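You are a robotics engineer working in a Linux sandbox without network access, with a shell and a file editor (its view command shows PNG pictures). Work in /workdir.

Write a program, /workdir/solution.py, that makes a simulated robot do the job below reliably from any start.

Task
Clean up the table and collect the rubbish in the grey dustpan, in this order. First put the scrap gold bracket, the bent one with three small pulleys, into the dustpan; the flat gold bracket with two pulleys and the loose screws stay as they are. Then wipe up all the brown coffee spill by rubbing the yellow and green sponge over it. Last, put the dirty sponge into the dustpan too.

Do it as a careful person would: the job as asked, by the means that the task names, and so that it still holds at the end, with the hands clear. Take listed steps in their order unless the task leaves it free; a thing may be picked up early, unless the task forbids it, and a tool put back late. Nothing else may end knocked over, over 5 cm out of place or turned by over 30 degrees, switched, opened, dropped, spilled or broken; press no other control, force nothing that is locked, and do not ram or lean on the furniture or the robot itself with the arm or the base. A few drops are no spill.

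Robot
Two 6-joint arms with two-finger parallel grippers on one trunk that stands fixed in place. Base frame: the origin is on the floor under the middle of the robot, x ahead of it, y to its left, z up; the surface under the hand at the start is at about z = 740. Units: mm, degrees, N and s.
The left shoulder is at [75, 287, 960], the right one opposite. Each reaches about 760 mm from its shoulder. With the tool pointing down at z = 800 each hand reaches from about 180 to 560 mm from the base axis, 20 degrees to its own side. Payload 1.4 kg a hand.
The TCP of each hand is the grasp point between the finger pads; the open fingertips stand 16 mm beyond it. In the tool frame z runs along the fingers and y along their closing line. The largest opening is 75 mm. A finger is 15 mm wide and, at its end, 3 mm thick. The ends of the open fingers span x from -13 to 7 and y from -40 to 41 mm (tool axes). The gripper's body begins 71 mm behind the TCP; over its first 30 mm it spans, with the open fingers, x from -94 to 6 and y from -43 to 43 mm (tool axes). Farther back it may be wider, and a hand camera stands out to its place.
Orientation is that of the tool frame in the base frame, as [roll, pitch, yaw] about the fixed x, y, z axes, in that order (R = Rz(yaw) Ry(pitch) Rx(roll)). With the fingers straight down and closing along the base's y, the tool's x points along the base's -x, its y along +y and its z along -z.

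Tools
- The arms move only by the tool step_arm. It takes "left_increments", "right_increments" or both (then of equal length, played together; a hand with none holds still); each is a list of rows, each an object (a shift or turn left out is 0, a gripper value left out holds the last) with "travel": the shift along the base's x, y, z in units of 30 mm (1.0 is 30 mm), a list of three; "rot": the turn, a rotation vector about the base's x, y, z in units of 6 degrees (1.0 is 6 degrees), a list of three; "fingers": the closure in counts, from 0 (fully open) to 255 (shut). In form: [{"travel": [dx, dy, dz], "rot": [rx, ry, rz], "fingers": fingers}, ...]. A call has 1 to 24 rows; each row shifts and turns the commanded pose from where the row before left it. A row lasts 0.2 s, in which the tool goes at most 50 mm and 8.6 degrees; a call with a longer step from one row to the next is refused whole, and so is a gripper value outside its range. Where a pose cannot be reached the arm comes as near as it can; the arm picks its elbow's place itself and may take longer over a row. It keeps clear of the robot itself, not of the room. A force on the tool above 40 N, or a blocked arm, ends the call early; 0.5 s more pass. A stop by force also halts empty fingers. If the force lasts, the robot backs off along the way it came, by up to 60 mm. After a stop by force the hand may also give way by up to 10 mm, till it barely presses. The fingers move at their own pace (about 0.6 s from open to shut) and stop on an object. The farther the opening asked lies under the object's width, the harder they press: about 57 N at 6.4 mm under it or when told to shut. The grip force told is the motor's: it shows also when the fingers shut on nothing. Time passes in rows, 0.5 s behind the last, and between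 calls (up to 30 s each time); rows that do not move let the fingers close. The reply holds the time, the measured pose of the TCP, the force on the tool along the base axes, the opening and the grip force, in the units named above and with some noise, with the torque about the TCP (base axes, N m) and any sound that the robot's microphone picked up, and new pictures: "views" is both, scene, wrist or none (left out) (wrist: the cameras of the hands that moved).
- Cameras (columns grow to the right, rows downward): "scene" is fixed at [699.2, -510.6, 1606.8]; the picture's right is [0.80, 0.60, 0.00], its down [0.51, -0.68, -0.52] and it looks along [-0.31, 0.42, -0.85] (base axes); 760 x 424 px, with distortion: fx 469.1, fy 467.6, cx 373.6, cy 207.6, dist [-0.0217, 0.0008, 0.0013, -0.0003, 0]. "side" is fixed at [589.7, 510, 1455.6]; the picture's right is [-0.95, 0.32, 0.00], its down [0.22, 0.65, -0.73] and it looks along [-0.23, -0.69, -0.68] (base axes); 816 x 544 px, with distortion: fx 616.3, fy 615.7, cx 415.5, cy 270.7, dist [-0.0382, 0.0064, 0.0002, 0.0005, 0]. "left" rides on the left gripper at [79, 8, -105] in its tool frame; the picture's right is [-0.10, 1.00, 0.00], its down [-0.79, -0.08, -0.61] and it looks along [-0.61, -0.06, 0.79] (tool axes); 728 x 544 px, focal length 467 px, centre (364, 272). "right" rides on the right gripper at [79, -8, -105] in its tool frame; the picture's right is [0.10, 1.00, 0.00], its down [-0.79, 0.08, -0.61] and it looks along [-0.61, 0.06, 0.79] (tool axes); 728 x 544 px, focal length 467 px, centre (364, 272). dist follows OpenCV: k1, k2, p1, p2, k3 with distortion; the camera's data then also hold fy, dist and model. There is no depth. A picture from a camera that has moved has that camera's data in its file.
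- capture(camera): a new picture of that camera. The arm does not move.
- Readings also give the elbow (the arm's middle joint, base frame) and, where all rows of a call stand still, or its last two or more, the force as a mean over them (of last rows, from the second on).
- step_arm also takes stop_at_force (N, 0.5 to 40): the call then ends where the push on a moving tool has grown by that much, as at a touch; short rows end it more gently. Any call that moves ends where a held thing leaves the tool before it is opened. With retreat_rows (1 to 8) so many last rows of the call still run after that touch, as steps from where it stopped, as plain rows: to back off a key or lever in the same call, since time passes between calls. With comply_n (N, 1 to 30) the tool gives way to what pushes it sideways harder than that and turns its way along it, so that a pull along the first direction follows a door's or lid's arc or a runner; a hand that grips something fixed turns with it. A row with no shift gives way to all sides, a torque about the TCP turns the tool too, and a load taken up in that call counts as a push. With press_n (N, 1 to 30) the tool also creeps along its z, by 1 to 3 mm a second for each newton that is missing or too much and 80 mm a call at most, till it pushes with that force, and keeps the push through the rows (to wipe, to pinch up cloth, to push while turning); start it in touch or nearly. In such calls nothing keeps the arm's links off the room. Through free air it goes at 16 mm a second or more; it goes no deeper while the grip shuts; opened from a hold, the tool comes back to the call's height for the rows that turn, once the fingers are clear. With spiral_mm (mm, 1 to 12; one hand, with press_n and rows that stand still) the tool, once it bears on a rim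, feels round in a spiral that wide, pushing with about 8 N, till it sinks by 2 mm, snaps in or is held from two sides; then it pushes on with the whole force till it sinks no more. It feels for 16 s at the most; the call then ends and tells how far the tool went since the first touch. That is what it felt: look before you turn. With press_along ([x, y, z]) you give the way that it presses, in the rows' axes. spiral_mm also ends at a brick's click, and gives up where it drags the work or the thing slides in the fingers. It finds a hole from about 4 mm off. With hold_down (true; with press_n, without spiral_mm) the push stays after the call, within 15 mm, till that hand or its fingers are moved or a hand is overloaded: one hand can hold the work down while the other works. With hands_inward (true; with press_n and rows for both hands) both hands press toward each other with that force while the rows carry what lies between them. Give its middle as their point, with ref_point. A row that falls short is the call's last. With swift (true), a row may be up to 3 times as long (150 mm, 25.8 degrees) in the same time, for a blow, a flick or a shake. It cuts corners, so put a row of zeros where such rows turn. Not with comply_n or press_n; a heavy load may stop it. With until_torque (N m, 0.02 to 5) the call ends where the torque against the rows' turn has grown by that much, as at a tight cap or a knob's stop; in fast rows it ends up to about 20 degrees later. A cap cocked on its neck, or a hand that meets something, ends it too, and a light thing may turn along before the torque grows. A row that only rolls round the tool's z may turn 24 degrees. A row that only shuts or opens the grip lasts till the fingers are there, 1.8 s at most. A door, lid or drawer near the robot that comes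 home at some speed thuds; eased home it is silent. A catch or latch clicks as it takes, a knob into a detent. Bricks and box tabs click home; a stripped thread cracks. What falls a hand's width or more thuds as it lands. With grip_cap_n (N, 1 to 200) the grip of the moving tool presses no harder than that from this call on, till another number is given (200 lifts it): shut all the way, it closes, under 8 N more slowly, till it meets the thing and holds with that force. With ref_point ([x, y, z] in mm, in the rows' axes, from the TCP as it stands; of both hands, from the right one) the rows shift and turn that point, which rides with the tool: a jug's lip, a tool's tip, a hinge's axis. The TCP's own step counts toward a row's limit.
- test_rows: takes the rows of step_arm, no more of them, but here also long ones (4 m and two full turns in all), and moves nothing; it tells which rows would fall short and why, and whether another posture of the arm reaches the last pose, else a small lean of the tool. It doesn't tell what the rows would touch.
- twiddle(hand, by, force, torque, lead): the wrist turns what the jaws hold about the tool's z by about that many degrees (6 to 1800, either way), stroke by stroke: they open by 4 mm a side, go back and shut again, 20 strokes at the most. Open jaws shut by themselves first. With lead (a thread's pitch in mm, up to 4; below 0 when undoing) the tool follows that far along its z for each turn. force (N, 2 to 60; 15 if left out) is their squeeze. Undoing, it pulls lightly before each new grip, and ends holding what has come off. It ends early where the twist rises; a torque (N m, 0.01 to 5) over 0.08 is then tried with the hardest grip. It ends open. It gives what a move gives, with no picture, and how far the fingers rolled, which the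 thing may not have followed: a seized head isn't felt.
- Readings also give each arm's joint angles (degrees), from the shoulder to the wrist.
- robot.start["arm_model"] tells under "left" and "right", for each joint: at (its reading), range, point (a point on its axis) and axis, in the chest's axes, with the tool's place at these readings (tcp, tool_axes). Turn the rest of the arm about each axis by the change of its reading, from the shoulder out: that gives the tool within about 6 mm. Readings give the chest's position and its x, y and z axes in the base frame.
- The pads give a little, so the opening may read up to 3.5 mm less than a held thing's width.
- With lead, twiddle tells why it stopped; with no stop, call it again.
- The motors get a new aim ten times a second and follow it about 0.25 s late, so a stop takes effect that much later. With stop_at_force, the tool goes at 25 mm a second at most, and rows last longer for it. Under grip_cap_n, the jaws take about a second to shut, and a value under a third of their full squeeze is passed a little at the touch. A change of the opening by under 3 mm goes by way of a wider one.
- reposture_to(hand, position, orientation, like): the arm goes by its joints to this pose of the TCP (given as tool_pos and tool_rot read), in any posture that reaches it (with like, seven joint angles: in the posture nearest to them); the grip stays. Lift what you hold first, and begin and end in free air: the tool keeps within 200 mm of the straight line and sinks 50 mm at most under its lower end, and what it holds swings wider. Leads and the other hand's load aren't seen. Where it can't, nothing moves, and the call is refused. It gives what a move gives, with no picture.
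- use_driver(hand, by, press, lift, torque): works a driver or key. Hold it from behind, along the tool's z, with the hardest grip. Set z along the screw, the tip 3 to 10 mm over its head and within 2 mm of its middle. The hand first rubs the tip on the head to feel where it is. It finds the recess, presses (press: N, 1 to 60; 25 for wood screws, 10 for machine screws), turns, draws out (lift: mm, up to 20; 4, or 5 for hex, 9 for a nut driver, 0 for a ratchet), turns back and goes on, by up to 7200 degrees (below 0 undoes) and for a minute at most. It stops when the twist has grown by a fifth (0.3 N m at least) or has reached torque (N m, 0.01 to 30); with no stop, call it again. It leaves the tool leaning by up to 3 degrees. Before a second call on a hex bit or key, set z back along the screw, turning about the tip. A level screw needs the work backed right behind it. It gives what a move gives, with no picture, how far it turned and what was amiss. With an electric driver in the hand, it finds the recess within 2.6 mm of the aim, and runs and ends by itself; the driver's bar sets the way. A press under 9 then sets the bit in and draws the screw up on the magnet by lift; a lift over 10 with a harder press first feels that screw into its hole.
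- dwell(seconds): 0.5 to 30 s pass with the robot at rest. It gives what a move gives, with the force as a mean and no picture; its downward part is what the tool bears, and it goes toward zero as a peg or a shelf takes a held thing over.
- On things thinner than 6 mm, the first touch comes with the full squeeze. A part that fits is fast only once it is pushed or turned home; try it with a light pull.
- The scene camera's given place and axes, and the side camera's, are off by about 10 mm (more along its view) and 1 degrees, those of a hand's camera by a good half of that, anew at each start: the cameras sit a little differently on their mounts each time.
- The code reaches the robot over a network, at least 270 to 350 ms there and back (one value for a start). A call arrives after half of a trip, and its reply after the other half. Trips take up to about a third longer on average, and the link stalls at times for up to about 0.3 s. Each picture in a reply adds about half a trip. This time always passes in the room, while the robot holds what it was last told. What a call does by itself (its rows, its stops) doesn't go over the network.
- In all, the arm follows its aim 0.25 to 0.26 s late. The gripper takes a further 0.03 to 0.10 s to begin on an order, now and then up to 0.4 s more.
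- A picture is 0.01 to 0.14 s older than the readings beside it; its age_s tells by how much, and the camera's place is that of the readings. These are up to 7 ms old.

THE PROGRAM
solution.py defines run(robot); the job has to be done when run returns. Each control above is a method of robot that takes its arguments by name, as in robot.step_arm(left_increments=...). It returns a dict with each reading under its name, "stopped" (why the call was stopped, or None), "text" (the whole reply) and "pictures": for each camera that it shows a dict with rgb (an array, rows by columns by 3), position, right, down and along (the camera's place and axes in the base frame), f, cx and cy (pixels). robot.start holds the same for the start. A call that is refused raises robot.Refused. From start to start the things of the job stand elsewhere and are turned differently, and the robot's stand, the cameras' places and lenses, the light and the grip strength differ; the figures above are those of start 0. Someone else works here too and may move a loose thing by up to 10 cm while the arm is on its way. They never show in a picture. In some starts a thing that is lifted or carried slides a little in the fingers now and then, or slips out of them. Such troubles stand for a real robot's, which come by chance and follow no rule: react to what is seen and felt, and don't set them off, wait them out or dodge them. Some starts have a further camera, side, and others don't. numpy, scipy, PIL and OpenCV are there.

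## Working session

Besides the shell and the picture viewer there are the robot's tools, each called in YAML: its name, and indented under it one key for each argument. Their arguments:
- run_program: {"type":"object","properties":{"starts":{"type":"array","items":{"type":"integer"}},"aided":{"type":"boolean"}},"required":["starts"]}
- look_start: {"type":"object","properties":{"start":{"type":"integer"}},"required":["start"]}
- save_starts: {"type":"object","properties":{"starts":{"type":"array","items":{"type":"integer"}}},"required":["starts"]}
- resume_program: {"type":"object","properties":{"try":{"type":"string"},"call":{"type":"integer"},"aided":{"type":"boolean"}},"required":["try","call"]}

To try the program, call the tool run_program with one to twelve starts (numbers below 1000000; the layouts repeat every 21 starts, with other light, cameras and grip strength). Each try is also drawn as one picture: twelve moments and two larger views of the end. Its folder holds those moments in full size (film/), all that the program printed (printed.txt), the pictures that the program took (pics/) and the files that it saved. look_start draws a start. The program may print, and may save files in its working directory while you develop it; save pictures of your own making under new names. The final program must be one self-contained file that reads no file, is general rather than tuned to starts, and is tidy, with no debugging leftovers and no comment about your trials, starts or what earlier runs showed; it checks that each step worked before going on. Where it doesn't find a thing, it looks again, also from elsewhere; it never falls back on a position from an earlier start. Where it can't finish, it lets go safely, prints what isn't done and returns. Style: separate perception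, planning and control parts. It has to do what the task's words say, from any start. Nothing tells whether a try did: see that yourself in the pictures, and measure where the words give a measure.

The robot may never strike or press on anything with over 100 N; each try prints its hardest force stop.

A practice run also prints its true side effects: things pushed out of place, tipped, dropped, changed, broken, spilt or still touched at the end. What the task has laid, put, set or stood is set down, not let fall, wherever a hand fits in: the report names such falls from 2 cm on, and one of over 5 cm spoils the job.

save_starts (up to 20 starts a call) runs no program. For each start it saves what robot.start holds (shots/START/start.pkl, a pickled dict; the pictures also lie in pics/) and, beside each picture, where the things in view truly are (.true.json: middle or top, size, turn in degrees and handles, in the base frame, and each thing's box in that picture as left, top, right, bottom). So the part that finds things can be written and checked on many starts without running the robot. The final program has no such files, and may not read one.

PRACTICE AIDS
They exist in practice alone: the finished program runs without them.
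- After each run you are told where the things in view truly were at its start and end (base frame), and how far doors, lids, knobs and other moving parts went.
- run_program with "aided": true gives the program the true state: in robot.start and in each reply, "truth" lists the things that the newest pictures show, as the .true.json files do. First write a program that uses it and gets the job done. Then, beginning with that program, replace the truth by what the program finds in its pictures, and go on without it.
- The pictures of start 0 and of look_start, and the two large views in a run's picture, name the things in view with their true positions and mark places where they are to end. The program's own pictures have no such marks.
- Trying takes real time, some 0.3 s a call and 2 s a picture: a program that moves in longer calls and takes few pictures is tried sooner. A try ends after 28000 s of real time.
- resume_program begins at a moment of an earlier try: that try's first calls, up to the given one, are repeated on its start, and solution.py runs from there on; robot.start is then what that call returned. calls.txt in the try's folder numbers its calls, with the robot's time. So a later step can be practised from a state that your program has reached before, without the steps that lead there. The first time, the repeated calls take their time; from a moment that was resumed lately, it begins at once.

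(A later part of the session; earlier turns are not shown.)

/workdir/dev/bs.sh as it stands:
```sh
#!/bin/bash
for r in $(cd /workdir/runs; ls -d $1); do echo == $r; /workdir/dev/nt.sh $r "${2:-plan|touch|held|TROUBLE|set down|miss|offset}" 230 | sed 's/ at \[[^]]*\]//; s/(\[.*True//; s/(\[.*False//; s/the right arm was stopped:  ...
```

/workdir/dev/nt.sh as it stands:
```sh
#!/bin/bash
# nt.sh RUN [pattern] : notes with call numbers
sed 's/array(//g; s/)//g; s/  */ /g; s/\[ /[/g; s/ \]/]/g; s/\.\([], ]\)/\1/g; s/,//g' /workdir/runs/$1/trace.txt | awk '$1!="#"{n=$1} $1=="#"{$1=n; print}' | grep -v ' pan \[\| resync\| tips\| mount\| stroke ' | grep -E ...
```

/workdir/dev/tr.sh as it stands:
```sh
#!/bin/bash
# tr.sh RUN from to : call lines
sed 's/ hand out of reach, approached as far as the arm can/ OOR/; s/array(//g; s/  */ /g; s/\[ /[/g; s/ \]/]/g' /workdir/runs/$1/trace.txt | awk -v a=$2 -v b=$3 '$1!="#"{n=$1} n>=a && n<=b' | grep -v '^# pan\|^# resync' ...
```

run_program:
  starts: [76,78,80,82,84,85,88,92]

```text
start 76: the program ran to its end; ended at 332 s after 200 calls; force stops 0; side effects: none; picture: runs/049_start76/film.png
truly, at the start (base frame, mm): three pulley bracket middle [604.0, -140.0, 753.0], turned 94.0 degrees; dustpan middle [445.0, -232.0, 772.0], turned -90.0 degrees; sponge middle [428.0, 301.0, 756.0]; dial cord pulley middle [620.0, 122.0, 749.0], turned to -0.0 degrees (shut 0.0, open 360.0); two pulley bracket middle [630.0, 110.0, 746.0], turned -90.0 degrees; dial pointer carriage middle [638.0, 79.0, 747.0], turned -86.0 degrees; 13 mm flat washer middle [623.0, 29.0, 740.0], turned -39.0 degrees; dial cord pulley middle [650.0, 101.0, 749.0], turned to -0.0 degrees (shut 0.0, open 360.0); 12.8 mm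 crowned washer middle [661.0, 48.0, 740.0], turned -73.0 degrees
truly, at the end (base frame, mm): three pulley bracket middle [502.0, -266.0, 757.0], turned 119.0 degrees; dustpan middle [443.0, -232.0, 772.0], turned -90.0 degrees; sponge middle [434.0, -266.0, 760.0]; dial cord pulley middle [510.0, -264.0, 760.0], turned to 7.3 degrees (shut 0.0, open 360.0); dial cord pulley middle [503.0, -272.0, 751.0], turned to 0.1 degrees (shut 0.0, open 360.0); dial cord pulley middle [510.0, -286.0, 748.0], turned to -0.2 degrees (shut 0.0, open 360.0); cross screwdriver middle [605.0, 360.0, 755.0], turned -82.0 degrees; parts scale tare button middle [414.0, 645.0, 759.0], slid to -0.0 (shut 0.0, open 2.0); sorting tray middle [628.0, -335.0, 750.0], turned -90.0 degrees; dial cord pulley middle [620.0, 122.0, 749.0], turned to -0.0 degrees (shut 0.0, open 360.0)
truly, parts that move: dial cord pulley turns from 0 (shut) to 360 (open) degrees: -0 at the start, -0 to -0 on the way, -0 at the end; dial cord pulley turns from 0 (shut) to 360 (open) degrees: -0 at the start, -0 to -0 on the way, -0 at the end; dial cord pulley turns from 0 (shut) to 360 (open) degrees: 0 at the start, 0 to 0 on the way, 0 at the end; dial cord pulley turns from 0 (shut) to 360 (open) degrees: -0 at the start, -0 to -0 on the way, 0 at the end; dial cord pulley turns from 0 (shut) to 360 (open) degrees: -0 at the start, -0 to 7.7 on the way, 7.7 at the end; dial cord pulley turns from 0 (shut) to 360 (open) degrees: -0 at the start, -0 to -0 on the way, -0 at the end; parts scale tare button slides from 0 (shut) to 2 (open) mm: -0 at the start, -0 to -0 on the way, -0 at the end; dial cord pulley turns from 0 (shut) to 360 (open) degrees: -0 at the start, -0 to -0 on the way, -0 at the end
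Done: the bracket and the sponge lie in the dustpan and the coffee is wiped up.

start 78: the program ran to its end; ended at 350 s after 206 calls; force stops 0; side effects: none; picture: runs/049_start78/film.png
truly, at the start (base frame, mm): three pulley bracket middle [568.0, -143.0, 753.0], turned -123.0 degrees; dustpan middle [373.0, -339.0, 772.0], turned 98.0 degrees; sponge middle [480.0, 141.0, 756.0]; dial cord pulley middle [563.0, -136.0, 756.0], turned to -0.0 degrees (shut 0.0, open 360.0); dial cord pulley middle [581.0, -126.0, 744.0], turned to 0.0 degrees (shut 0.0, open 360.0); dial cord pulley middle [570.0, 122.0, 749.0], turned to -0.0 degrees (shut 0.0, open 360.0); two pulley bracket middle [580.0, 110.0, 746.0], turned -90.0 degrees; snapped dial cord middle [597.0, -46.0, 751.0]; 13 mm flat washer middle [573.0, 29.0, 740.0], turned -39.0 degrees; dial pointer carriage middle [588.0, 79.0, 747.0], turned -86.0 degrees; dial cord pulley middle [600.0, 101.0, 749.0], turned to -0.0 degrees (shut 0.0, open 360.0); sorting tray middle [578.0, -335.0, 750.0], turned -90.0 degrees; dial cord spring middle [614.0, -27.0, 742.0], turned -19.0 degrees; 12.8 mm crowned washer middle [611.0, 48.0, 740.0], turned -73.0 degrees; 12.8 mm crowned washer middle [614.0, -4.0, 740.0], turned -56.0 degrees; snapped dial cord middle [650.0, -48.0, 748.0]
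truly, at the end (base frame, mm): three pulley bracket middle [422.0, -284.0, 757.0], turned -165.0 degrees; dustpan middle [373.0, -339.0, 772.0], turned 98.0 degrees; sponge middle [345.0, -300.0, 760.0]; dial cord pulley middle [423.0, -275.0, 760.0], turned to 43.1 degrees (shut 0.0, open 360.0); dial cord pulley middle [428.0, -284.0, 751.0], turned to -0.1 degrees (shut 0.0, open 360.0); dial cord pulley middle [443.0, -280.0, 748.0], turned to -0.5 degrees (shut 0.0, open 360.0); cross screwdriver middle [555.0, 360.0, 755.0], turned -82.0 degrees; sorting tray middle [578.0, -335.0, 750.0], turned -90.0 degrees; pliers middle [622.0, 403.0, 748.0], turned 105.0 degrees; dial cord pulley middle [570.0, 122.0, 749.0], turned to -0.0 degrees (shut 0.0, open 360.0); receiver power button middle [652.0, 455.0, 790.0], slid to -0.0 (shut 0.0, open 2.0); two pulley bracket middle [580.0, 110.0, 746.0], turned -90.0 degrees; receiver band knob middle [688.0, 346.0, 790.0], turned to 0.0 degrees (shut 0.0, open 120.0); 7 mm pan head screw middle [549.0, 53.0, 742.0], turned 179.0 degrees; dial cord pulley middle [600.0, 101.0, 749.0], turned to -0.0 degrees (shut 0.0, open 360.0); 8 mm pan head screw middle [556.0, 53.0, 746.0], turned 52.0 degrees
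truly, parts that move: dial cord pulley turns from 0 (shut) to 360 (open) degrees: -0 at the start, -0 to -0 on the way, -0 at the end; dial cord pulley turns from 0 (shut) to 360 (open) degrees: 0 at the start, 0 to 0 on the way, 0 at the end; dial cord pulley turns from 0 (shut) to 360 (open) degrees: -0 at the start, -0 to -0 on the way, -0 at the end; dial cord pulley turns from 0 (shut) to 360 (open) degrees: -0 at the start, -0 to -0 on the way, -0 at the end; dial cord pulley turns from 0 (shut) to 360 (open) degrees: -0 at the start, -0 to -0 on the way, -0 at the end; receiver power button slides from 0 (shut) to 2 (open) mm: -0 at the start, -0 to -0 on the way, -0 at the end; dial cord pulley turns from 0 (shut) to 360 (open) degrees: -0 at the start, -0 to -0 on the way, -0 at the end; receiver band knob turns from 0 (shut) to 120 (open) degrees: 0 at the start, 0 to 0 on the way, 0 at the end
Done: the bracket and the sponge lie in the dustpan and the coffee is wiped up.

start 80: the program ran to its end; ended at 320 s after 199 calls; force stops 0; side effects: none; picture: runs/049_start80/film.png
truly, at the start (base frame, mm): three pulley bracket middle [621.0, -182.0, 753.0], turned 11.0 degrees; dustpan middle [445.0, -232.0, 772.0], turned -90.0 degrees; sponge middle [380.0, 150.0, 756.0]; dial cord pulley middle [620.0, 122.0, 749.0], turned to -0.0 degrees (shut 0.0, open 360.0); two pulley bracket middle [630.0, 110.0, 746.0], turned -90.0 degrees; dial pointer carriage middle [638.0, 79.0, 747.0], turned -86.0 degrees
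truly, at the end (base frame, mm): three pulley bracket middle [381.0, -265.0, 757.0], turned -89.0 degrees; dustpan middle [445.0, -232.0, 772.0], turned -90.0 degrees; sponge middle [466.0, -267.0, 760.0]; dial cord pulley middle [373.0, -262.0, 760.0], turned to 65.1 degrees (shut 0.0, open 360.0); dial cord pulley middle [383.0, -259.0, 751.0], turned to -0.2 degrees (shut 0.0, open 360.0); dial cord pulley middle [383.0, -244.0, 748.0], turned to -0.7 degrees (shut 0.0, open 360.0); cross screwdriver middle [605.0, 360.0, 755.0], turned -82.0 degrees; sorting tray middle [628.0, -335.0, 750.0], turned -90.0 degrees; parts scale tare button middle [414.0, 645.0, 759.0], slid to -0.0 (shut 0.0, open 2.0); dial cord pulley middle [620.0, 122.0, 749.0], turned to -0.0 degrees (shut 0.0, open 360.0)
truly, parts that move: dial cord pulley turns from 0 (shut) to 360 (open) degrees: -0 at the start, -0 to 65.1 on the way, 65.1 at the end; dial cord pulley turns from 0 (shut) to 360 (open) degrees: 0 at the start, 0 to 0 on the way, 0 at the end; dial cord pulley turns from 0 (shut) to 360 (open) degrees: -0 at the start, -0 to -0 on the way, -0 at the end; dial cord pulley turns from 0 (shut) to 360 (open) degrees: -0 at the start, -0 to -0 on the way, -0 at the end; dial cord pulley turns from 0 (shut) to 360 (open) degrees: -0 at the start, -0 to -0 on the way, -0 at the end; parts scale tare button slides from 0 (shut) to 2 (open) mm: -0 at the start, -0 to -0 on the way, -0 at the end; dial cord pulley turns from 0 (shut) to 360 (open) degrees: -0 at the start, -0 to -0 on the way, -0 at the end; dial cord pulley turns from 0 (shut) to 360 (open) degrees: 62.5 at the start, 62.5 to 63.5 on the way, 63.5 at the end
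Done: the bracket and the sponge lie in the dustpan and the coffee is wiped up.

start 82: the program ran to its end; ended at 358 s after 214 calls; force stops 0; side effects: none; picture: runs/049_start82/film.png
truly, at the start (base frame, mm): three pulley bracket middle [602.0, -179.0, 753.0], turned 77.0 degrees; dustpan middle [395.0, -232.0, 772.0], turned -90.0 degrees; sponge middle [346.0, 137.0, 756.0]; 8 mm pan head screw middle [556.0, 53.0, 746.0], turned 52.0 degrees; 12.2 mm crowned washer middle [557.0, 52.0, 743.0], turned -19.0 degrees; dial cord pulley middle [570.0, 122.0, 749.0], turned to -0.0 degrees (shut 0.0, open 360.0); 13 mm flat washer middle [573.0, 29.0, 740.0], turned -39.0 degrees; two pulley bracket middle [580.0, 110.0, 746.0], turned -90.0 degrees; dial pointer carriage middle [588.0, 79.0, 747.0], turned -86.0 degrees; 7 mm pan head screw middle [587.0, 62.0, 742.0], turned 6.0 degrees; split washer middle [579.0, -16.0, 740.0], turned -28.0 degrees; dial cord pulley middle [600.0, 101.0, 749.0], turned to -0.0 degrees (shut 0.0, open 360.0); snapped dial cord middle [597.0, -46.0, 751.0]; 12.8 mm crowned washer middle [611.0, 48.0, 740.0], turned -73.0 degrees; dial cord pulley middle [596.0, -200.0, 744.0], turned to 0.0 degrees (shut 0.0, open 360.0); dial cord pulley middle [609.0, -184.0, 756.0], turned to -0.0 degrees (shut 0.0, open 360.0)
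truly, at the end (base frame, mm): three pulley bracket middle [356.0, -283.0, 757.0], turned 67.0 degrees; dustpan middle [395.0, -232.0, 772.0], turned -90.0 degrees; sponge middle [432.0, -272.0, 760.0]; dial cord pulley middle [362.0, -289.0, 760.0], turned to 692.2 degrees (shut 0.0, open 360.0); dial cord pulley middle [346.0, -302.0, 748.0], turned to -1.2 degrees (shut 0.0, open 360.0); dial cord pulley middle [353.0, -288.0, 751.0], turned to 1.3 degrees (shut 0.0, open 360.0); cross screwdriver middle [555.0, 360.0, 755.0], turned -82.0 degrees; sorting tray middle [578.0, -335.0, 750.0], turned -90.0 degrees; parts scale tare button middle [364.0, 645.0, 759.0], slid to -0.0 (shut 0.0, open 2.0); pliers middle [622.0, 403.0, 748.0], turned 105.0 degrees; dial cord pulley middle [570.0, 122.0, 749.0], turned to -0.0 degrees (shut 0.0, open 360.0); receiver power button middle [652.0, 455.0, 790.0], slid to -0.0 (shut 0.0, open 2.0); two pulley bracket middle [580.0, 110.0, 746.0], turned -90.0 degrees; receiver band knob middle [688.0, 346.0, 790.0], turned to 0.0 degrees (shut 0.0, open 120.0); dial cord pulley middle [600.0, 101.0, 749.0], turned to -0.0 degrees (shut 0.0, open 360.0)
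truly, parts that move: dial cord pulley turns from 0 (shut) to 360 (open) degrees: -0 at the start, -0 to -0 on the way, -0 at the end; dial cord pulley turns from 0 (shut) to 360 (open) degrees: -0 at the start, -0 to -0 on the way, -0 at the end; dial cord pulley turns from 0 (shut) to 360 (open) degrees: 0 at the start, 0 to 0 on the way, 0 at the end; dial cord pulley turns from 0 (shut) to 360 (open) degrees: -0 at the start, -0 to -0 on the way, -0 at the end; dial cord pulley turns from 0 (shut) to 360 (open) degrees: -0 at the start, -0 to 692.2 on the way, -0 at the end; parts scale tare button slides from 0 (shut) to 2 (open) mm: -0 at the start, -0 to -0 on the way, -0 at the end; receiver power button slides from 0 (shut) to 2 (open) mm: -0 at the start, -0 to -0 on the way, -0 at the end; receiver band knob turns from 0 (shut) to 120 (open) degrees: 0 at the start, 0 to 0 on the way, 0 at the end
Done: the bracket and the sponge lie in the dustpan and the coffee is wiped up.

start 84: the program ran to its end; ended at 345 s after 202 calls; force stops 0; side effects: none; picture: runs/049_start84/film.png
truly, at the start (base frame, mm): three pulley bracket middle [679.0, -134.0, 753.0], turned -74.0 degrees; dustpan middle [445.0, -232.0, 772.0], turned -90.0 degrees; sponge middle [451.0, 140.0, 756.0]; dial cord pulley middle [620.0, 122.0, 749.0], turned to -0.0 degrees (shut 0.0, open 360.0); two pulley bracket middle [629.0, 110.0, 746.0], turned -90.0 degrees; 13 mm flat washer middle [623.0, 29.0, 740.0], turned -39.0 degrees; dial pointer carriage middle [638.0, 79.0, 747.0], turned -86.0 degrees; dial cord pulley middle [649.0, 101.0, 749.0], turned to -0.0 degrees (shut 0.0, open 360.0); 12.8 mm crowned washer middle [661.0, 48.0, 740.0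], turned -73.0 degrees; snapped dial cord middle [647.0, -46.0, 751.0]
truly, at the end (base frame, mm): three pulley bracket middle [502.0, -286.0, 757.0], turned -37.0 degrees; dustpan middle [447.0, -231.0, 772.0], turned -90.0 degrees; sponge middle [412.0, -280.0, 760.0]; dial cord pulley middle [495.0, -291.0, 760.0], turned to 0.9 degrees (shut 0.0, open 360.0); dial cord pulley middle [486.0, -272.0, 748.0], turned to 13.6 degrees (shut 0.0, open 360.0); dial cord pulley middle [498.0, -282.0, 751.0], turned to 0.4 degrees (shut 0.0, open 360.0); cross screwdriver middle [605.0, 360.0, 755.0], turned -82.0 degrees; parts scale tare button middle [414.0, 645.0, 759.0], slid to -0.0 (shut 0.0, open 2.0); sorting tray middle [628.0, -335.0, 750.0], turned -90.0 degrees
truly, parts that move: dial cord pulley turns from 0 (shut) to 360 (open) degrees: -0 at the start, -0 to -0 on the way, -0 at the end; dial cord pulley turns from 0 (shut) to 360 (open) degrees: -0 at the start, -0 to -0 on the way, -0 at the end; dial cord pulley turns from 0 (shut) to 360 (open) degrees: -0 at the start, -0 to -0 on the way, -0 at the end; dial cord pulley turns from 0 (shut) to 360 (open) degrees: 0 at the start, 0 to 0 on the way, 0 at the end; dial cord pulley turns from 0 (shut) to 360 (open) degrees: -0 at the start, -0 to -0 on the way, -0 at the end; parts scale tare button slides from 0 (shut) to 2 (open) mm: -0 at the start, -0 to -0 on the way, -0 at the end; dial cord pulley turns from 0 (shut) to 360 (open) degrees: -0 at the start, -0 to -0 on the way, -0 at the end; dial cord pulley turns from 0 (shut) to 360 (open) degrees: 0.3 at the start, 0.3 to 0.3 on the way, 0.3 at the end
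Done: the bracket and the sponge lie in the dustpan and the coffee is wiped up.

start 85: the program ran to its end; ended at 370 s after 218 calls; force stops 0; side effects: three pulley bracket was let fall 2 cm into its place; picture: runs/049_start85/film.png
truly, at the start (base frame, mm): three pulley bracket middle [673.0, -182.0, 753.0], turned 127.0 degrees; dustpan middle [424.0, -361.0, 772.0], turned 92.0 degrees; sponge middle [360.0, 229.0, 756.0]; 12.2 mm crowned washer middle [607.0, 52.0, 743.0], turned -19.0 degrees; dial cord pulley middle [620.0, 122.0, 749.0], turned to -0.0 degrees (shut 0.0, open 360.0); 13 mm flat washer middle [623.0, 29.0, 740.0], turned -39.0 degrees; snapped dial cord middle [647.0, -46.0, 751.0]; split washer middle [629.0, -16.0, 740.0], turned -28.0 degrees; two pulley bracket middle [630.0, 110.0, 746.0], turned -90.0 degrees
truly, at the end (base frame, mm): three pulley bracket middle [506.0, -311.0, 757.0], turned 96.0 degrees; dustpan middle [425.0, -361.0, 772.0], turned 92.0 degrees; sponge middle [411.0, -311.0, 760.0]; dial cord pulley middle [515.0, -314.0, 760.0], turned to -0.0 degrees (shut 0.0, open 360.0); dial cord pulley middle [507.0, -333.0, 748.0], turned to -0.3 degrees (shut 0.0, open 360.0); cross screwdriver middle [605.0, 360.0, 755.0], turned -82.0 degrees; parts scale tare button middle [414.0, 645.0, 759.0], slid to -0.0 (shut 0.0, open 2.0); sorting tray middle [628.0, -335.0, 750.0], turned -90.0 degrees
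truly, parts that move: dial cord pulley turns from 0 (shut) to 360 (open) degrees: -0 at the start, -0 to -0 on the way, -0 at the end; dial cord pulley turns from 0 (shut) to 360 (open) degrees: -0 at the start, -0 to -0 on the way, -0 at the end; dial cord pulley turns from 0 (shut) to 360 (open) degrees: -0 at the start, -0 to -0 on the way, -0 at the end; dial cord pulley turns from 0 (shut) to 360 (open) degrees: -0 at the start, -0 to -0 on the way, -0 at the end; parts scale tare button slides from 0 (shut) to 2 (open) mm: -0 at the start, -0 to -0 on the way, -0 at the end; dial cord pulley turns from 0 (shut) to 360 (open) degrees: 0 at the start, 0 to 0 on the way, 0 at the end; dial cord pulley turns from 0 (shut) to 360 (open) degrees: -0 at the start, -0 to -0 on the way, -0 at the end; dial cord pulley turns from 0 (shut) to 360 (open) degrees: -0.3 at the start, -0.3 to -0.3 on the way, -0.3 at the end
Done: the bracket and the sponge lie in the dustpan and the coffee is wiped up.

start 88: the program ran to its end; ended at 335 s after 200 calls; force stops 0; side effects: none; picture: runs/049_start88/film.png
truly, at the start (base frame, mm): three pulley bracket middle [671.0, -167.0, 753.0], turned 95.0 degrees; dustpan middle [425.0, -386.0, 772.0], turned 91.0 degrees; sponge middle [406.0, 97.0, 756.0]; dial cord pulley middle [620.0, 72.0, 749.0], turned to -0.0 degrees (shut 0.0, open 360.0); sorting tray middle [628.0, -385.0, 750.0], turned -90.0 degrees; two pulley bracket middle [630.0, 60.0, 746.0], turned -90.0 degrees; 13 mm flat washer middle [623.0, -21.0, 740.0], turned -39.0 degrees; dial pointer carriage middle [638.0, 29.0, 747.0], turned -86.0 degrees; dial cord pulley middle [671.0, -189.0, 744.0], turned to 0.0 degrees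 (shut 0.0, open 360.0)
truly, at the end (base frame, mm): three pulley bracket middle [492.0, -342.0, 757.0], turned 73.0 degrees; dustpan middle [426.0, -386.0, 772.0], turned 91.0 degrees; sponge middle [389.0, -340.0, 760.0]; dial cord pulley middle [498.0, -347.0, 760.0], turned to -0.3 degrees (shut 0.0, open 360.0); dial cord pulley middle [489.0, -346.0, 751.0], turned to 0.1 degrees (shut 0.0, open 360.0); dial cord pulley middle [483.0, -361.0, 748.0], turned to 0.3 degrees (shut 0.0, open 360.0); cross screwdriver middle [605.0, 310.0, 755.0], turned -82.0 degrees; sorting tray middle [628.0, -385.0, 750.0], turned -90.0 degrees; parts scale middle [500.0, 650.0, 749.0], turned -90.0 degrees
truly, parts that move: dial cord pulley turns from 0 (shut) to 360 (open) degrees: -0 at the start, -0 to -0 on the way, -0 at the end; dial cord pulley turns from 0 (shut) to 360 (open) degrees: 0 at the start, 0 to 0 on the way, 0 at the end; dial cord pulley turns from 0 (shut) to 360 (open) degrees: -0 at the start, -0 to -0 on the way, -0 at the end; dial cord pulley turns from 0 (shut) to 360 (open) degrees: -0 at the start, -0 to -0 on the way, -0 at the end; dial cord pulley turns from 0 (shut) to 360 (open) degrees: -0 at the start, -0 to -0 on the way, -0 at the end; dial cord pulley turns from 0 (shut) to 360 (open) degrees: -0 at the start, -0 to -0 on the way, -0 at the end; dial cord pulley turns from 0 (shut) to 360 (open) degrees: -0.6 at the start, -0.6 to -0.6 on the way, -0.6 at the end; dial cord pulley turns from 0 (shut) to 360 (open) degrees: 0.1 at the start, 0.1 to 0.1 on the way, 0.1 at the end
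Done: the bracket and the sponge lie in the dustpan and the coffee is wiped up.

start 92: the program ran to its end; ended at 358 s after 197 calls; force stops 0; side effects: none; picture: runs/049_start92/film.png
truly, at the start (base frame, mm): three pulley bracket middle [677.0, -112.0, 753.0], turned -44.0 degrees; dustpan middle [445.0, -232.0, 772.0], turned -90.0 degrees; sponge middle [432.0, 188.0, 756.0]; dial cord pulley middle [620.0, 122.0, 749.0], turned to -0.0 degrees (shut 0.0, open 360.0); two pulley bracket middle [630.0, 110.0, 746.0], turned -90.0 degrees; 13 mm flat washer middle [623.0, 29.0, 740.0], turned -39.0 degrees
truly, at the end (base frame, mm): three pulley bracket middle [394.0, -266.0, 757.0], turned 3.0 degrees; dustpan middle [445.0, -232.0, 772.0], turned -90.0 degrees; sponge middle [499.0, -270.0, 760.0]; dial cord pulley middle [392.0, -274.0, 760.0], turned to 5.5 degrees (shut 0.0, open 360.0); dial cord pulley middle [373.0, -265.0, 748.0], turned to 11.1 degrees (shut 0.0, open 360.0); dial cord pulley middle [389.0, -265.0, 751.0], turned to 0.0 degrees (shut 0.0, open 360.0); cross screwdriver middle [605.0, 360.0, 755.0], turned -82.0 degrees; parts scale tare button middle [414.0, 645.0, 759.0], slid to -0.0 (shut 0.0, open 2.0); sorting tray middle [628.0, -335.0, 750.0], turned -90.0 degrees; pliers middle [672.0, 403.0, 748.0], turned 105.0 degrees; dial cord pulley middle [620.0, 122.0, 749.0], turned to -0.0 degrees (shut 0.0, open 360.0)
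truly, parts that move: dial cord pulley turns from 0 (shut) to 360 (open) degrees: -0 at the start, -0 to 5.5 on the way, 5.5 at the end; dial cord pulley turns from 0 (shut) to 360 (open) degrees: -0 at the start, -0 to -0 on the way, -0 at the end; dial cord pulley turns from 0 (shut) to 360 (open) degrees: -0 at the start, -0 to -0 on the way, -0 at the end; dial cord pulley turns from 0 (shut) to 360 (open) degrees: 1.7 at the start, 1.7 to 6.9 on the way, 6.9 at the end; dial cord pulley turns from 0 (shut) to 360 (open) degrees: 0 at the start, 0 to 0 on the way, 0 at the end; dial cord pulley turns from 0 (shut) to 360 (open) degrees: -0 at the start, -0 to -0 on the way, -0 at the end; parts scale tare button slides from 0 (shut) to 2 (open) mm: -0 at the start, -0 to -0 on the way, -0 at the end; dial cord pulley turns from 0 (shut) to 360 (open) degrees: -0 at the start, -0 to -0 on the way, -0 at the end
Done: the bracket and the sponge lie in the dustpan and the coffee is wiped up.
```

```bash
cd /workdir/dev; mkdir -p bak/v049; cp p?.py dbg.py bak/v049/; ./bs.sh '049*' 'rides|bracket held' | tr '\n' ' ' | sed 's/==/\n/g; s/rides //g'; echo; ./nt.sh 049_start85 'plan|touch|held|set down|miss|rides' 170 | head -16
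```

```text
 049_start76 46 held 0.27 w 10.4|48 held 0.27 w 10.5|64 10410 0.69|146 19716 0.63|194 11682 0.4| 
 049_start78 46 held 0.27 w 26.8|48 held 0.30 w 26.8|67 6665 0.25|151 15243 0.84|153 15243 0.54|199 11046 0.07| 
 049_start80 46 held 0.31 w 23.2|48 held 0.32 w 23.3|65 10848 -0.32|148 16597 0.58|193 12071 0.59| 
 049_start82 59 held 0.29 w 8.7|61 held 0.28 w 8.8|77 9287 0.95|79 9287 0.34|161 17509 0.7|163 17509 0.12|208 14828 -0.35| 
 049_start84 46 held 0.27 w 10.5|48 held 0.28 w 10.1|65 10332 -0.02|149 4878 0.38|196 14089 0.06| 
 049_start85 46 held 0.25 w 8.7|48 held 0.25 w 8.7|65 9405 0.99|67 9405 0.99|69 9405 0.98|71 9405 0.97|73 9405 0.96|75 9405 0.94|77 9405 0.93|79 9405 -0.31|162 15416 0.51|212 10184 0.59| 
 049_start88 47 held 0.24 w 8.5|49 held 0.23 w 8.5|67 8726 0.31|149 19425 0.46|193 11002 0.31| 
 049_start92 46 held 0.32 w 28.7|48 held 0.37 w 28.7|62 4176 0.17|143 18332 0.72|145 18332 0.24|191 10484 -0.17| 
29 plan right bracket open 40.0 cost 25.05 at [662.3 -186.8 765.5] posture [13.1 27.4 8.4 94.6] zxy [108.3 -28 -6] thing yaw 108.27 slack 29.01
41 touch 5.04 -5.31
42 miss [1.6 2.2 0]
46 bracket held 0.25 w 8.7 None
46 plan right bracket open 40.0 cost 12.84 at [485.4 -304.6 760.2] posture [7.5 29.5 -3.7 73.3] zxy [78.3 -29.2 -5.8] thing yaw 78.94 slack 127.97
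48 bracket held 0.25 w 8.7 None
57 set down 1.73
65 rides 9405 0.99
67 rides 9405 0.99
69 rides 9405 0.98
71 rides 9405 0.97
73 rides 9405 0.96
75 rides 9405 0.94
77 rides 9405 0.93
79 rides 9405 -0.31
87 plan left sponge open 75.0 cost 32.11 at [362.1 218.7 769.8] posture [-8.6 3.3 -19.4 -55.7] zxy [-66.2 -8 -18] thing yaw 113.84 slack 166.86
```

```bash
cd /workdir/dev; for r in 85 82 76; do ls ../runs/049_start$r/pics | grep right.png | sed -n '6,16p' | tr '\n' ' '; echo; done; ./tr.sh 049_start85 42 66 150 | grep -v '^#' | cut -c1-130
```

```text
036_right.png 041_right.png 052_right.png 057_right.png 060_right.png 075_right.png 080_right.png 083_right.png 086_right.png 089_right.png 091_right.png 
036_right.png 041_right.png 052_right.png 056_right.png 067_right.png 074_right.png 077_right.png 092_right.png 095_right.png 098_right.png 103_right.png 
036_right.png 041_right.png 052_right.png 057_right.png 060_right.png 076_right.png 079_right.png 084_right.png 154_right.png 181_right.png 185_right.png 
42 r t 71.5 n 1 p [657.7 -172.9 762.9] e [2.7 0.1 7.6] [-0. -0.7 -0.1] f [-5. -0.7 3.1] w 40.0 0.0 sl 28 
43 r t 74.4 n 8 p [660.6 -171.6 757.7] e [5.6 1.4 12.] [0.2 -1.3 -0.1] f [-2.4 -1.3 1.6] w 12.1 0.0 sl 28 
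44 r t 76.0 n 4 p [660.3 -171.3 757.3] e [5.3 1.7 11.6] [0.2 -1.2 -0.1] f [-3.6 -2.2 1.9] w 8.8 36.6 sl 28 
45 r t 78.4 n 8 p [650.9 -174. 802.7] e [-4.1 -1. -14.5] [-0.4 1.6 -0.2] f [-0.9 -0.1 -2.5] w 8.7 36.0 sl 22 
46 r t 79.5 n 1 p [650.9 -174. 802.7] e [-4.1 -1. -14.5] [-0.4 1.6 -0.2] f [0. 0. -2.7] w 8.7 36.3 sl 22 
47 r t 83.0 n 12 p [480.7 -287.3 799.1] e [-1.9 3.5 -3.9] [0.1 1.3 0.5] f [3.7 0.8 -2.8] w 8.7 36.5 sl 137 
48 r t 84.0 n 1 p [480.6 -287.4 798.9] e [-2. 3.4 -4.1] [0.1 1.3 0.5] f [3.4 1.7 -2.6] w 8.7 36.6 sl 137 
50 r t 86.0 n 2 p [485.5 -290. 795.1] e [1.5 3.2 6.4] [0.4 -0.3 0.1] f [-0.1 1. 1.8] w 8.7 37.1 sl 136 
51 r t 87.2 n 2 p [482.9 -291.1 780.2] e [0.9 2.6 4.5] [0.3 -0. -0.1] f [0.2 -0.4 2.] w 8.7 36.0 sl 135 
52 r t 88.5 n 2 p [482.7 -290.8 772.6] e [0.9 2.7 5.] [0.3 -0. 0.] f [-0.5 0.7 1.7] w 8.7 36.6 sl 136 
53 r t 89.5 n 1 p [483.2 -291. 765.3] e [1.5 2.6 3.7] [0.3 -0. -0.1] f [-1.9 -0.7 2.6] w 8.7 36.3 sl 136 
54 r t 90.5 n 1 p [483.7 -290.7 760.] e [2. 2.9 4.4] [0.3 -0. -0.1] f [-2.7 0.1 2.9] w 8.7 36.5 sl 136 
55 r t 91.5 n 1 p [486.1 -290.5 758.1] e [4.4 3.1 8.5] [0.4 -0.8 -0.1] f [-1. 0.1 3.3] w 8.7 36.8 sl 136 
56 r t 92.5 n 1 p [489.7 -290.7 757.6] e [8. 2.9 14.] [0.2 -1.7 -0.1] f [-2.5 0.1 7.2] w 8.7 37.0 sl 136 
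57 r t 93.6 n 1 p [490. -291. 758.1] e [8.3 2.6 7.7] [0.3 -1.8 -0.2] f [-1. 0.9 0.3] w 8.7 36.1 sl 136 
58 r t 94.6 n 1 p [483.6 -291.7 758.9] e [1.9 1.9 -2.3] [0.1 -0.2 -0.2] f [4.9 0.5 -3.5] w 8.7 36.4 sl 136 
59 r t 95.6 n 1 p [479.9 -292.5 760.4] e [-1.8 1.1 -4.8] [-0.1 0.8 -0.2] f [1.3 0.4 -2.9] w 8.7 36.4 sl 136 
60 r t 97.5 n 4 p [483.6 -292.3 764.5] e [1.9 1.3 -0.7] [-0.3 -0.2 -0.2] f [0.5 0.5 -1.9] w 39.5 0.0 sl 136 
61 r t 98.5 n 1 p [483.6 -292.3 764.5] e [1.9 1.3 -0.7] [-0.3 -0.2 -0.2] f [0.6 0.9 -1.8] w 39.5 0.0 sl 136 
62 r t 99.7 n 1 p [479.9 -293.1 770.3] e [-1.8 0.5 -4.3] [-0.4 0.6 -0.2] f [1.4 0.4 -3.5] w 39.5 0.0 sl 136 
63 r t 100.8 n 1 p [478.1 -293.3 772.8] e [-3.6 0.3 -6.] [-0.3 1. -0.3] f [2.1 0.4 -3.7] w 39.5 0.1 sl 136 
64 r t 101.9 n 1 p [477.9 -292.9 778.1] e [-3.8 0.7 -4.7] [-0.4 0.8 -0.2] f [0.1 1.4 -3.6] w 39.5 0.0 sl 136 
65 r t 102.9 n 1 p [477.9 -292.9 778.1] e [-3.8 0.7 -4.7] [-0.4 0.8 -0.2] f [0.2 0.3 -2.1] w 39.5 0.0 sl 136 
66 r t 108.0 n 21 p [481.7 -292. 781.8] e [-0. 1.6 -1.] [0.3 0.4 -0.4] f [2. 0.9 -0.2] w 39.5 0.1 sl 136 
```

```bash
cd /workdir/dev; ls; wc -l p0.py p1.py p2.py p3.py; cat build.sh; cat p0.py
```

```text
b1.py
b2.py
b3.py
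bak
base.py
body.txt
bs.sh
build.sh
c1.py
c2.py
c3.py
camerr.py
dbg.py
e1.py
e2.py
e3.py
e4.py
e5.py
e6.py
e7.py
e8.py
ed.py
f1.py
f2.py
f3.py
g1.py
g10.py
g11.py
g12.py
g13.py
g14.py
g2.py
g3.py
g4.py
g5.py
g6.py
g7.py
g8.py
g9.py
lib.py
mk.sh
mm.py
mock.py
mont.py
mw.sh
nt.sh
overview.py
p0.py
p1.py
p2.py
p3.py
pan.py
pics
rp.py
s1.py
s2.py
s3.py
sight.pkl
sp.py
t.py
t2.py
t3.py
t4.py
t5.py
t6.py
t7.py
tr.sh
trace.txt
v.py
v1.py
v2.py
v3.py
w.py
z.py
  323 p0.py
  478 p1.py
  347 p2.py
  625 p3.py
 1773 total
#!/bin/bash
cd /workdir/dev
if [ "$1" = final ]; then cat p0.py p1.py p2.py p3.py | grep -v '#D$' > ../solution.py
else cat p0.py p1.py p2.py p3.py dbg.py > ../solution.py; fi
if [ "$1" = bracket ]; then cat >> ../solution.py <<'P'
def _only(self):
    print(self.persist(self.survey), self.persist(lambda: self.put_in_pan(BRACKET)))
Cleanup.run = _only
P
fi
python -m py_compile ../solution.py && wc -l ../solution.py
"""Cleans up a workbench with a two-armed robot.

The bent three-pulley bracket goes into the dustpan, the coffee is rubbed up with the sponge, and
the sponge follows the bracket. Units are mm, degrees and N, in the robot's base frame.
"""
from contextlib import suppress
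from dataclasses import dataclass, replace
from typing import Callable

import cv2
import numpy as np
from scipy.ndimage import maximum_filter1d
from scipy.optimize import least_squares, minimize
from scipy.spatial.transform import Rotation

TABLE_Z = 740.0
WORK_LOW, WORK_HIGH = np.array([220.0, -640.0]), np.array([790.0, 520.0])
UP = np.array([0.0, 0.0, 1.0])
LEVEL = np.array([1.0, 1.0, 0.0])

# The arm's links, and places on the hand in tool axes.
SHOULDER_OFFSET, UPPER_ARM, FOREARM, WRIST_LINK = 20.0, 264.0, 252.3, 74.0
FINGERS_DOWN = np.diag([-1.0, 1.0, -1.0])
WRIST = np.array([-44.3, 0.0, -166.0])
WRIST_MOTORS = np.array([[0.0, 0.0, -WRIST_LINK], [0.0, 0.0, 0.0], [-70.0, 0.0, 0.0]])
CAMERA = np.array([79.0, 0.0, -105.0])
PAD_MIDDLE = np.array([-4.0, 0.0, 4.0])
# The edges of a finger's pad: outward normal and distance from the TCP.
PAD_EDGES = np.array([[1, 0, 0, 7.5], [0, 0, 1, 16], [-0.81, 0, 0.585, 19.1]])
OPEN_FINGERTIPS = np.array([[8.0, -40.0, 16.0], [8.0, 40.0, 16.0]])
FULL_OPENING = 75.0
# Cuts through a finger: z, least x, greatest x, thickness.
FINGER_CUTS = np.array([[-64, -92, 9, 28], [-46, -92, 9, 26], [-20, -38, 8, 15], [16, -12, 7, 3]])

SPONGE_SIZE = (94.0, 64.0, 32.0)
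SPONGE_CORNER = 7.5
BRACKET_SIZE = (56.0, 28.0, 27.0)
# The bent bracket's outline is wider than this, the flat one's slimmer.
BENT_WIDTH = 21.0
# Its sheet metal as ranges of x, y and z: first the square tube at one end, then that tube's lug.
BRACKET_BOXES = (((0, 25), (3, 11.5), (0, 13.5)), ((24, 27), (4, 11), (13, 20)),
                 ((-11, -3), (3, 4), (0, 21)), ((-11, -3), (3, 11), (21, 22)),
                 ((-27, 0), (3, 4), (7, 14)), ((-26, -16), (-8, 3), (7, 8)),
                 ((-3, 8), (-13, 3), (12, 13)), ((-12, 0), (-2, 3), (1, 13)))
BRACKET_PULLEYS = ((-1, -9, 16), (-21, -5, 4))
PULLEY_RADIUS, TUBE_WIDTH = 7.2, 8.5
# The tilts and rolls in which it can come to rest.
BRACKET_RESTS = ((0, 0), (0, -90), (8, 167), (10, 54))
CLUTTER_HEIGHT = 22.0

# The dustpan in its own axes: x runs from the handle to the lip, z up from the table.
PAN_FRONT, PAN_LIP, PAN_SLOPE, PAN_BACK, PAN_HANDLE = 171.0, 129.0, 8.0, -43.0, -171.0
PAN_HALF_WIDTH, PAN_HANDLE_HALF_WIDTH = 121.0, 12.0
PAN_FLOOR, PAN_WALL, PAN_HANDLE_BOTTOM, PAN_HANDLE_TOP = 3.0, 55.0, 41.0, 64.0

# Leaning fingers skid outward on the bench by this much times the sine of their lean.
SKID = 13.0
PINCH_STEP = 5.0
RANGE_DOUBT = 3.0
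PULLEY_CLEARANCE = 4.0
SNAG_GAP = 22.0
HOVER_CLEARANCE = 20.0
TRAVEL_CLEARANCE = 25.0
LIFT_HEIGHT = 72.0
WIPE_OVERLAP = 16.0
# The gap left to the dustpan's handle; it narrows with each pass that leaves coffee under it.
HANDLE_GAPS = (18.0, 8.0, -2.0, -12.0, -20.0)
# How far under the table's surface the soft arm is aimed while it rubs.
WIPE_DEPTH = 12.0
PINCH_FORCE, GRIP_FORCE = 6.0, 25.0
ROWS_PER_CALL = 24
ATTEMPTS = 8


# --------------------------------------------------------------------------------------------------
# Geometry
# --------------------------------------------------------------------------------------------------

def turn(axes, angles):
    """Rotation matrices for angles about moving axes, such as "ZXY"."""
    return Rotation.from_euler(axes, angles, degrees=True).as_matrix()


def turn_by(vector):
    return Rotation.from_rotvec(vector, degrees=True).as_matrix()


def heading(yaw):
    return np.array([np.cos(np.radians(yaw)), np.sin(np.radians(yaw)), 0.0])


def bearing(offset):
    return np.degrees(np.arctan2(offset[..., 1], offset[..., 0]))


def apart(a, b):
    """The distance between places as seen from above."""
    return np.linalg.norm(np.asarray(a)[..., :2] - np.asarray(b)[..., :2], axis=-1)


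def nearest(things, place):
    return min(things, key=lambda thing: apart(thing.centre, place), default=None)


def skew(a, b):
    """The signed angle between two lines, given by their directions."""
    return (a - b + 90) % 180 - 90


def at_height(point, z):
    return np.array([point[0], point[1], z], float)


def combinations(*values):
    return np.stack(np.meshgrid(*values, indexing="ij"), -1).reshape(-1, len(values)).astype(float)


def in_work_area(point):
    return bool(np.all(point[:2] > WORK_LOW) and np.all(point[:2] < WORK_HIGH))


def flat_area(points):
    return cv2.contourArea(np.float32(points[:, :2]))


def flat_hull(points):
    return points[cv2.convexHull(np.float32(points[:, :2]), returnPoints=False)[:, 0]]


def widened(corners, margin):
    """The corners of a convex part that has grown sideways by a margin."""
    rim = np.array([margin * heading(yaw) for yaw in range(0, 360, 45)])
    return np.vstack(corners + rim[:, None]) if margin else corners


class Grid:
    """A top-down raster of a part of the table: rows run along x, columns along y."""

    def __init__(self, low, high, cell):
        self.low, self.cell = np.asarray(low, float), cell
        self.shape = tuple(np.ceil((high - self.low) / cell).astype(int))
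        self.xy = self.low + cell * np.moveaxis(np.indices(self.shape), 0, -1)

    def points(self, z=TABLE_Z):
        return np.dstack([self.xy, np.full(self.shape, z)])

    def filled(self, outline):
        corners = np.rint((outline[:, :2] - self.low) / self.cell)[:, ::-1]
        return cv2.fillConvexPoly(np.zeros(self.shape, np.uint8), corners.astype(np.int32, "C"), 1) > 0

    def sample(self, layer, points):
        index = np.rint((points[..., :2] - self.low) / self.cell).astype(int)
        index = np.clip(index, 0, np.array(self.shape) - 1)
        return layer[index[..., 0], index[..., 1]]


BENCH = Grid(WORK_LOW, WORK_HIGH, 2.5)


@dataclass
class Pose:
    """A pose of the tool, or a stack of them."""

    position: np.ndarray
    rotation: np.ndarray

    def __getitem__(self, index):
        return Pose(self.position[index], self.rotation[index])

    def shifted(self, shift):
        return Pose(self.position + shift, self.rotation)

    def turned(self, rotation, about):
        return Pose(about + rotation @ (self.position - about), rotation @ self.rotation)

    def drawn_back(self, height):
        """Moved back along the fingers until it stands that much higher."""
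        return self.shifted(self.rotation[..., 2] * height / self.rotation[..., 2:, 2])

    def to_base(self, points):
        return self.position[..., None, :] + points @ np.swapaxes(self.rotation, -1, -2)

    def to_tool(self, points):
        return (points - self.position) @ self.rotation

    def pad_depth(self, points):
        """How far points lie within the outline of the finger pads; negative outside."""
        local = (points - self.position[..., None, :]) @ self.rotation
        return np.min(PAD_EDGES[:, 3] - local @ PAD_EDGES[:, :3].T, axis=-1)

    def tip_rise(self, travel):
        """How far the lower fingertip rises while slanted fingers close by that much."""
        return np.abs(self.rotation[..., 2:, 1]) * travel / 2 * UP

    def centring_shift(self, point):
        """The level shift that brings a point midway between the fingers."""
        closing = self.rotation[..., 1]
        beside = np.sum(closing * (point - self.position), axis=-1, keepdims=True)
        return closing * LEVEL * beside / (1 - closing[..., 2:] ** 2)

    def way_to(self, other):
        """The shift and the rotation vector that lead to another pose."""
        rotation = Rotation.from_matrix(other.rotation @ self.rotation.T)
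        return other.position - self.position, rotation.as_rotvec(degrees=True)


@dataclass
class Thing:
    """An upright box round something seen; yaw is the direction of its length.

    Where more is known of it, shape holds its convex parts in the box's axes.
    """

    centre: np.ndarray
    yaw: float
    size: tuple
    whole: bool = True
    shape: tuple = ()

    def parts(self):
        axes = turn("Z", self.yaw)
        return [self.centre + part @ axes.T for part in self.shape]

    def points(self, count=2):
        unit = combinations(*[np.linspace(-0.5, 0.5, count)] * 2, [-0.5, 0.5])
        return self.centre + (unit * self.size) @ turn("Z", self.yaw).T

    def inside(self, points):
        """How far places lie within its outline; negative outside."""
        local = (points - self.centre) @ turn("Z", self.yaw)
        return np.min(np.array(self.size[:2]) / 2 - np.abs(local[..., :2]), axis=-1)


@dataclass
class Spill:
    centre: np.ndarray
    outline: np.ndarray
    dirt: np.ndarray  # places that are still to be wiped

    @classmethod
    def around(cls, points):
        outline = flat_hull(points)
        moments = cv2.moments(np.float32(outline[:, :2]))
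        middle = np.array([moments["m10"], moments["m01"]]) / moments["m00"]
        return cls(at_height(middle, TABLE_Z), outline, BENCH.points()[BENCH.filled(outline)])

    def surroundings(self, radius):
        return Grid(self.centre[:2] - radius, self.centre[:2] + radius + 0.5, 1.0)


@dataclass
class Dustpan:
    origin: np.ndarray
    yaw: float

    @classmethod
    def at(cls, x, y, yaw):
        return cls(np.array([x, y, TABLE_Z]), yaw)

    def to_base(self, points):
        return self.origin + np.asarray(points, float) @ turn("Z", self.yaw).T

    def to_own(self, points):
        return (points - self.origin) @ turn("Z", self.yaw)

    def holds(self, point):
        x, y, _ = self.to_own(point)
        return PAN_BACK < x < PAN_LIP and abs(y) < PAN_HALF_WIDTH

    def stands_like(self, other):
        return apart(self.parts()[0], other.parts()[0]).mean() < 20

    def parts(self, margin=0.0):
        """The corners of its body, its handle and its lip, widened by a margin."""
        sides = (-PAN_HALF_WIDTH, PAN_HALF_WIDTH)
        profile = ((PAN_FRONT, 0), (PAN_SLOPE, PAN_WALL), (PAN_BACK, PAN_WALL), (PAN_BACK, 0))
        body = [(x, y, z) for x, z in profile for y in sides]
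        ends = ((PAN_BACK, PAN_HANDLE_BOTTOM + 7), (PAN_HANDLE, PAN_HANDLE_TOP - 7))
        handle = [(x, y * PAN_HANDLE_HALF_WIDTH, z + rise)
                  for x, z in ends for y, rise in ((-1, 0), (1, 0), (0, -7), (0, 7))]
        lip = [(x, y, 1) for x in (PAN_LIP, PAN_FRONT) for y in sides]
        return [widened(self.to_base(part), margin) for part in (body, handle, lip)]

    def parts_before(self, place, eye):
        """Those of its parts that stand near the line of sight to a place."""
        line = np.linspace(place, eye, 12)[3:, :2]
        return [part for part in self.parts(margin=5)
                if max(cv2.pointPolygonTest(np.float32(flat_hull(part)[:, :2]), tuple(point), True)
                       for point in line) > -15]

    def heights(self, points, with_handle=True):
        """How far its walls and its handle rise over the table at these places."""
        own = self.to_own(points)
        x, y = own[..., 0], np.abs(own[..., 1])
        body = (x > PAN_BACK) & (x < PAN_FRONT) & (y < PAN_HALF_WIDTH)
        side = np.interp(x, [PAN_SLOPE, PAN_FRONT], [PAN_WALL, PAN_FLOOR])
        handle = (x > PAN_HANDLE) & (x <= PAN_BACK) & (y < PAN_HANDLE_HALF_WIDTH) & with_handle
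        parts = [handle, body & (x < PAN_BACK + 12), body & (y > PAN_HALF_WIDTH - 5), body]
        return np.select(parts, [PAN_HANDLE_TOP, PAN_WALL, side, PAN_FLOOR])


def finger_points(opening, side):
    """Points on the faces of one finger, in tool axes."""
    points = []
    for z in (16, 8, 0, -10, -20, -33, -46, -64):
        least, most, thickness = (np.interp(z, FINGER_CUTS[:, 0], cut) for cut in FINGER_CUTS.T[1:])
        across = np.linspace(least, most, 2 + int((most - least) / 14))
        points.append(combinations(across, side * (opening / 2 + np.array([0, thickness])), [z]))
    return np.vstack(points)


def hand_parts(opening):
    """Points on the two fingers, the gripper's body, the wrist and the camera, in tool axes."""
    body = combinations(np.linspace(-94, 8, 4), np.linspace(-66, 66, 5), [-62, -85])
    wrist = combinations([-85, -10], [-40, 40], [-85, -240])
    camera = np.vstack([combinations([72, 100], [-22, 0, 22], [-100, -128]), [[20, 0, -130]]])
    return [finger_points(opening, -1), finger_points(opening, 1), body, wrist, camera]


def hand_points(opening):
    return np.vstack(hand_parts(opening))
```

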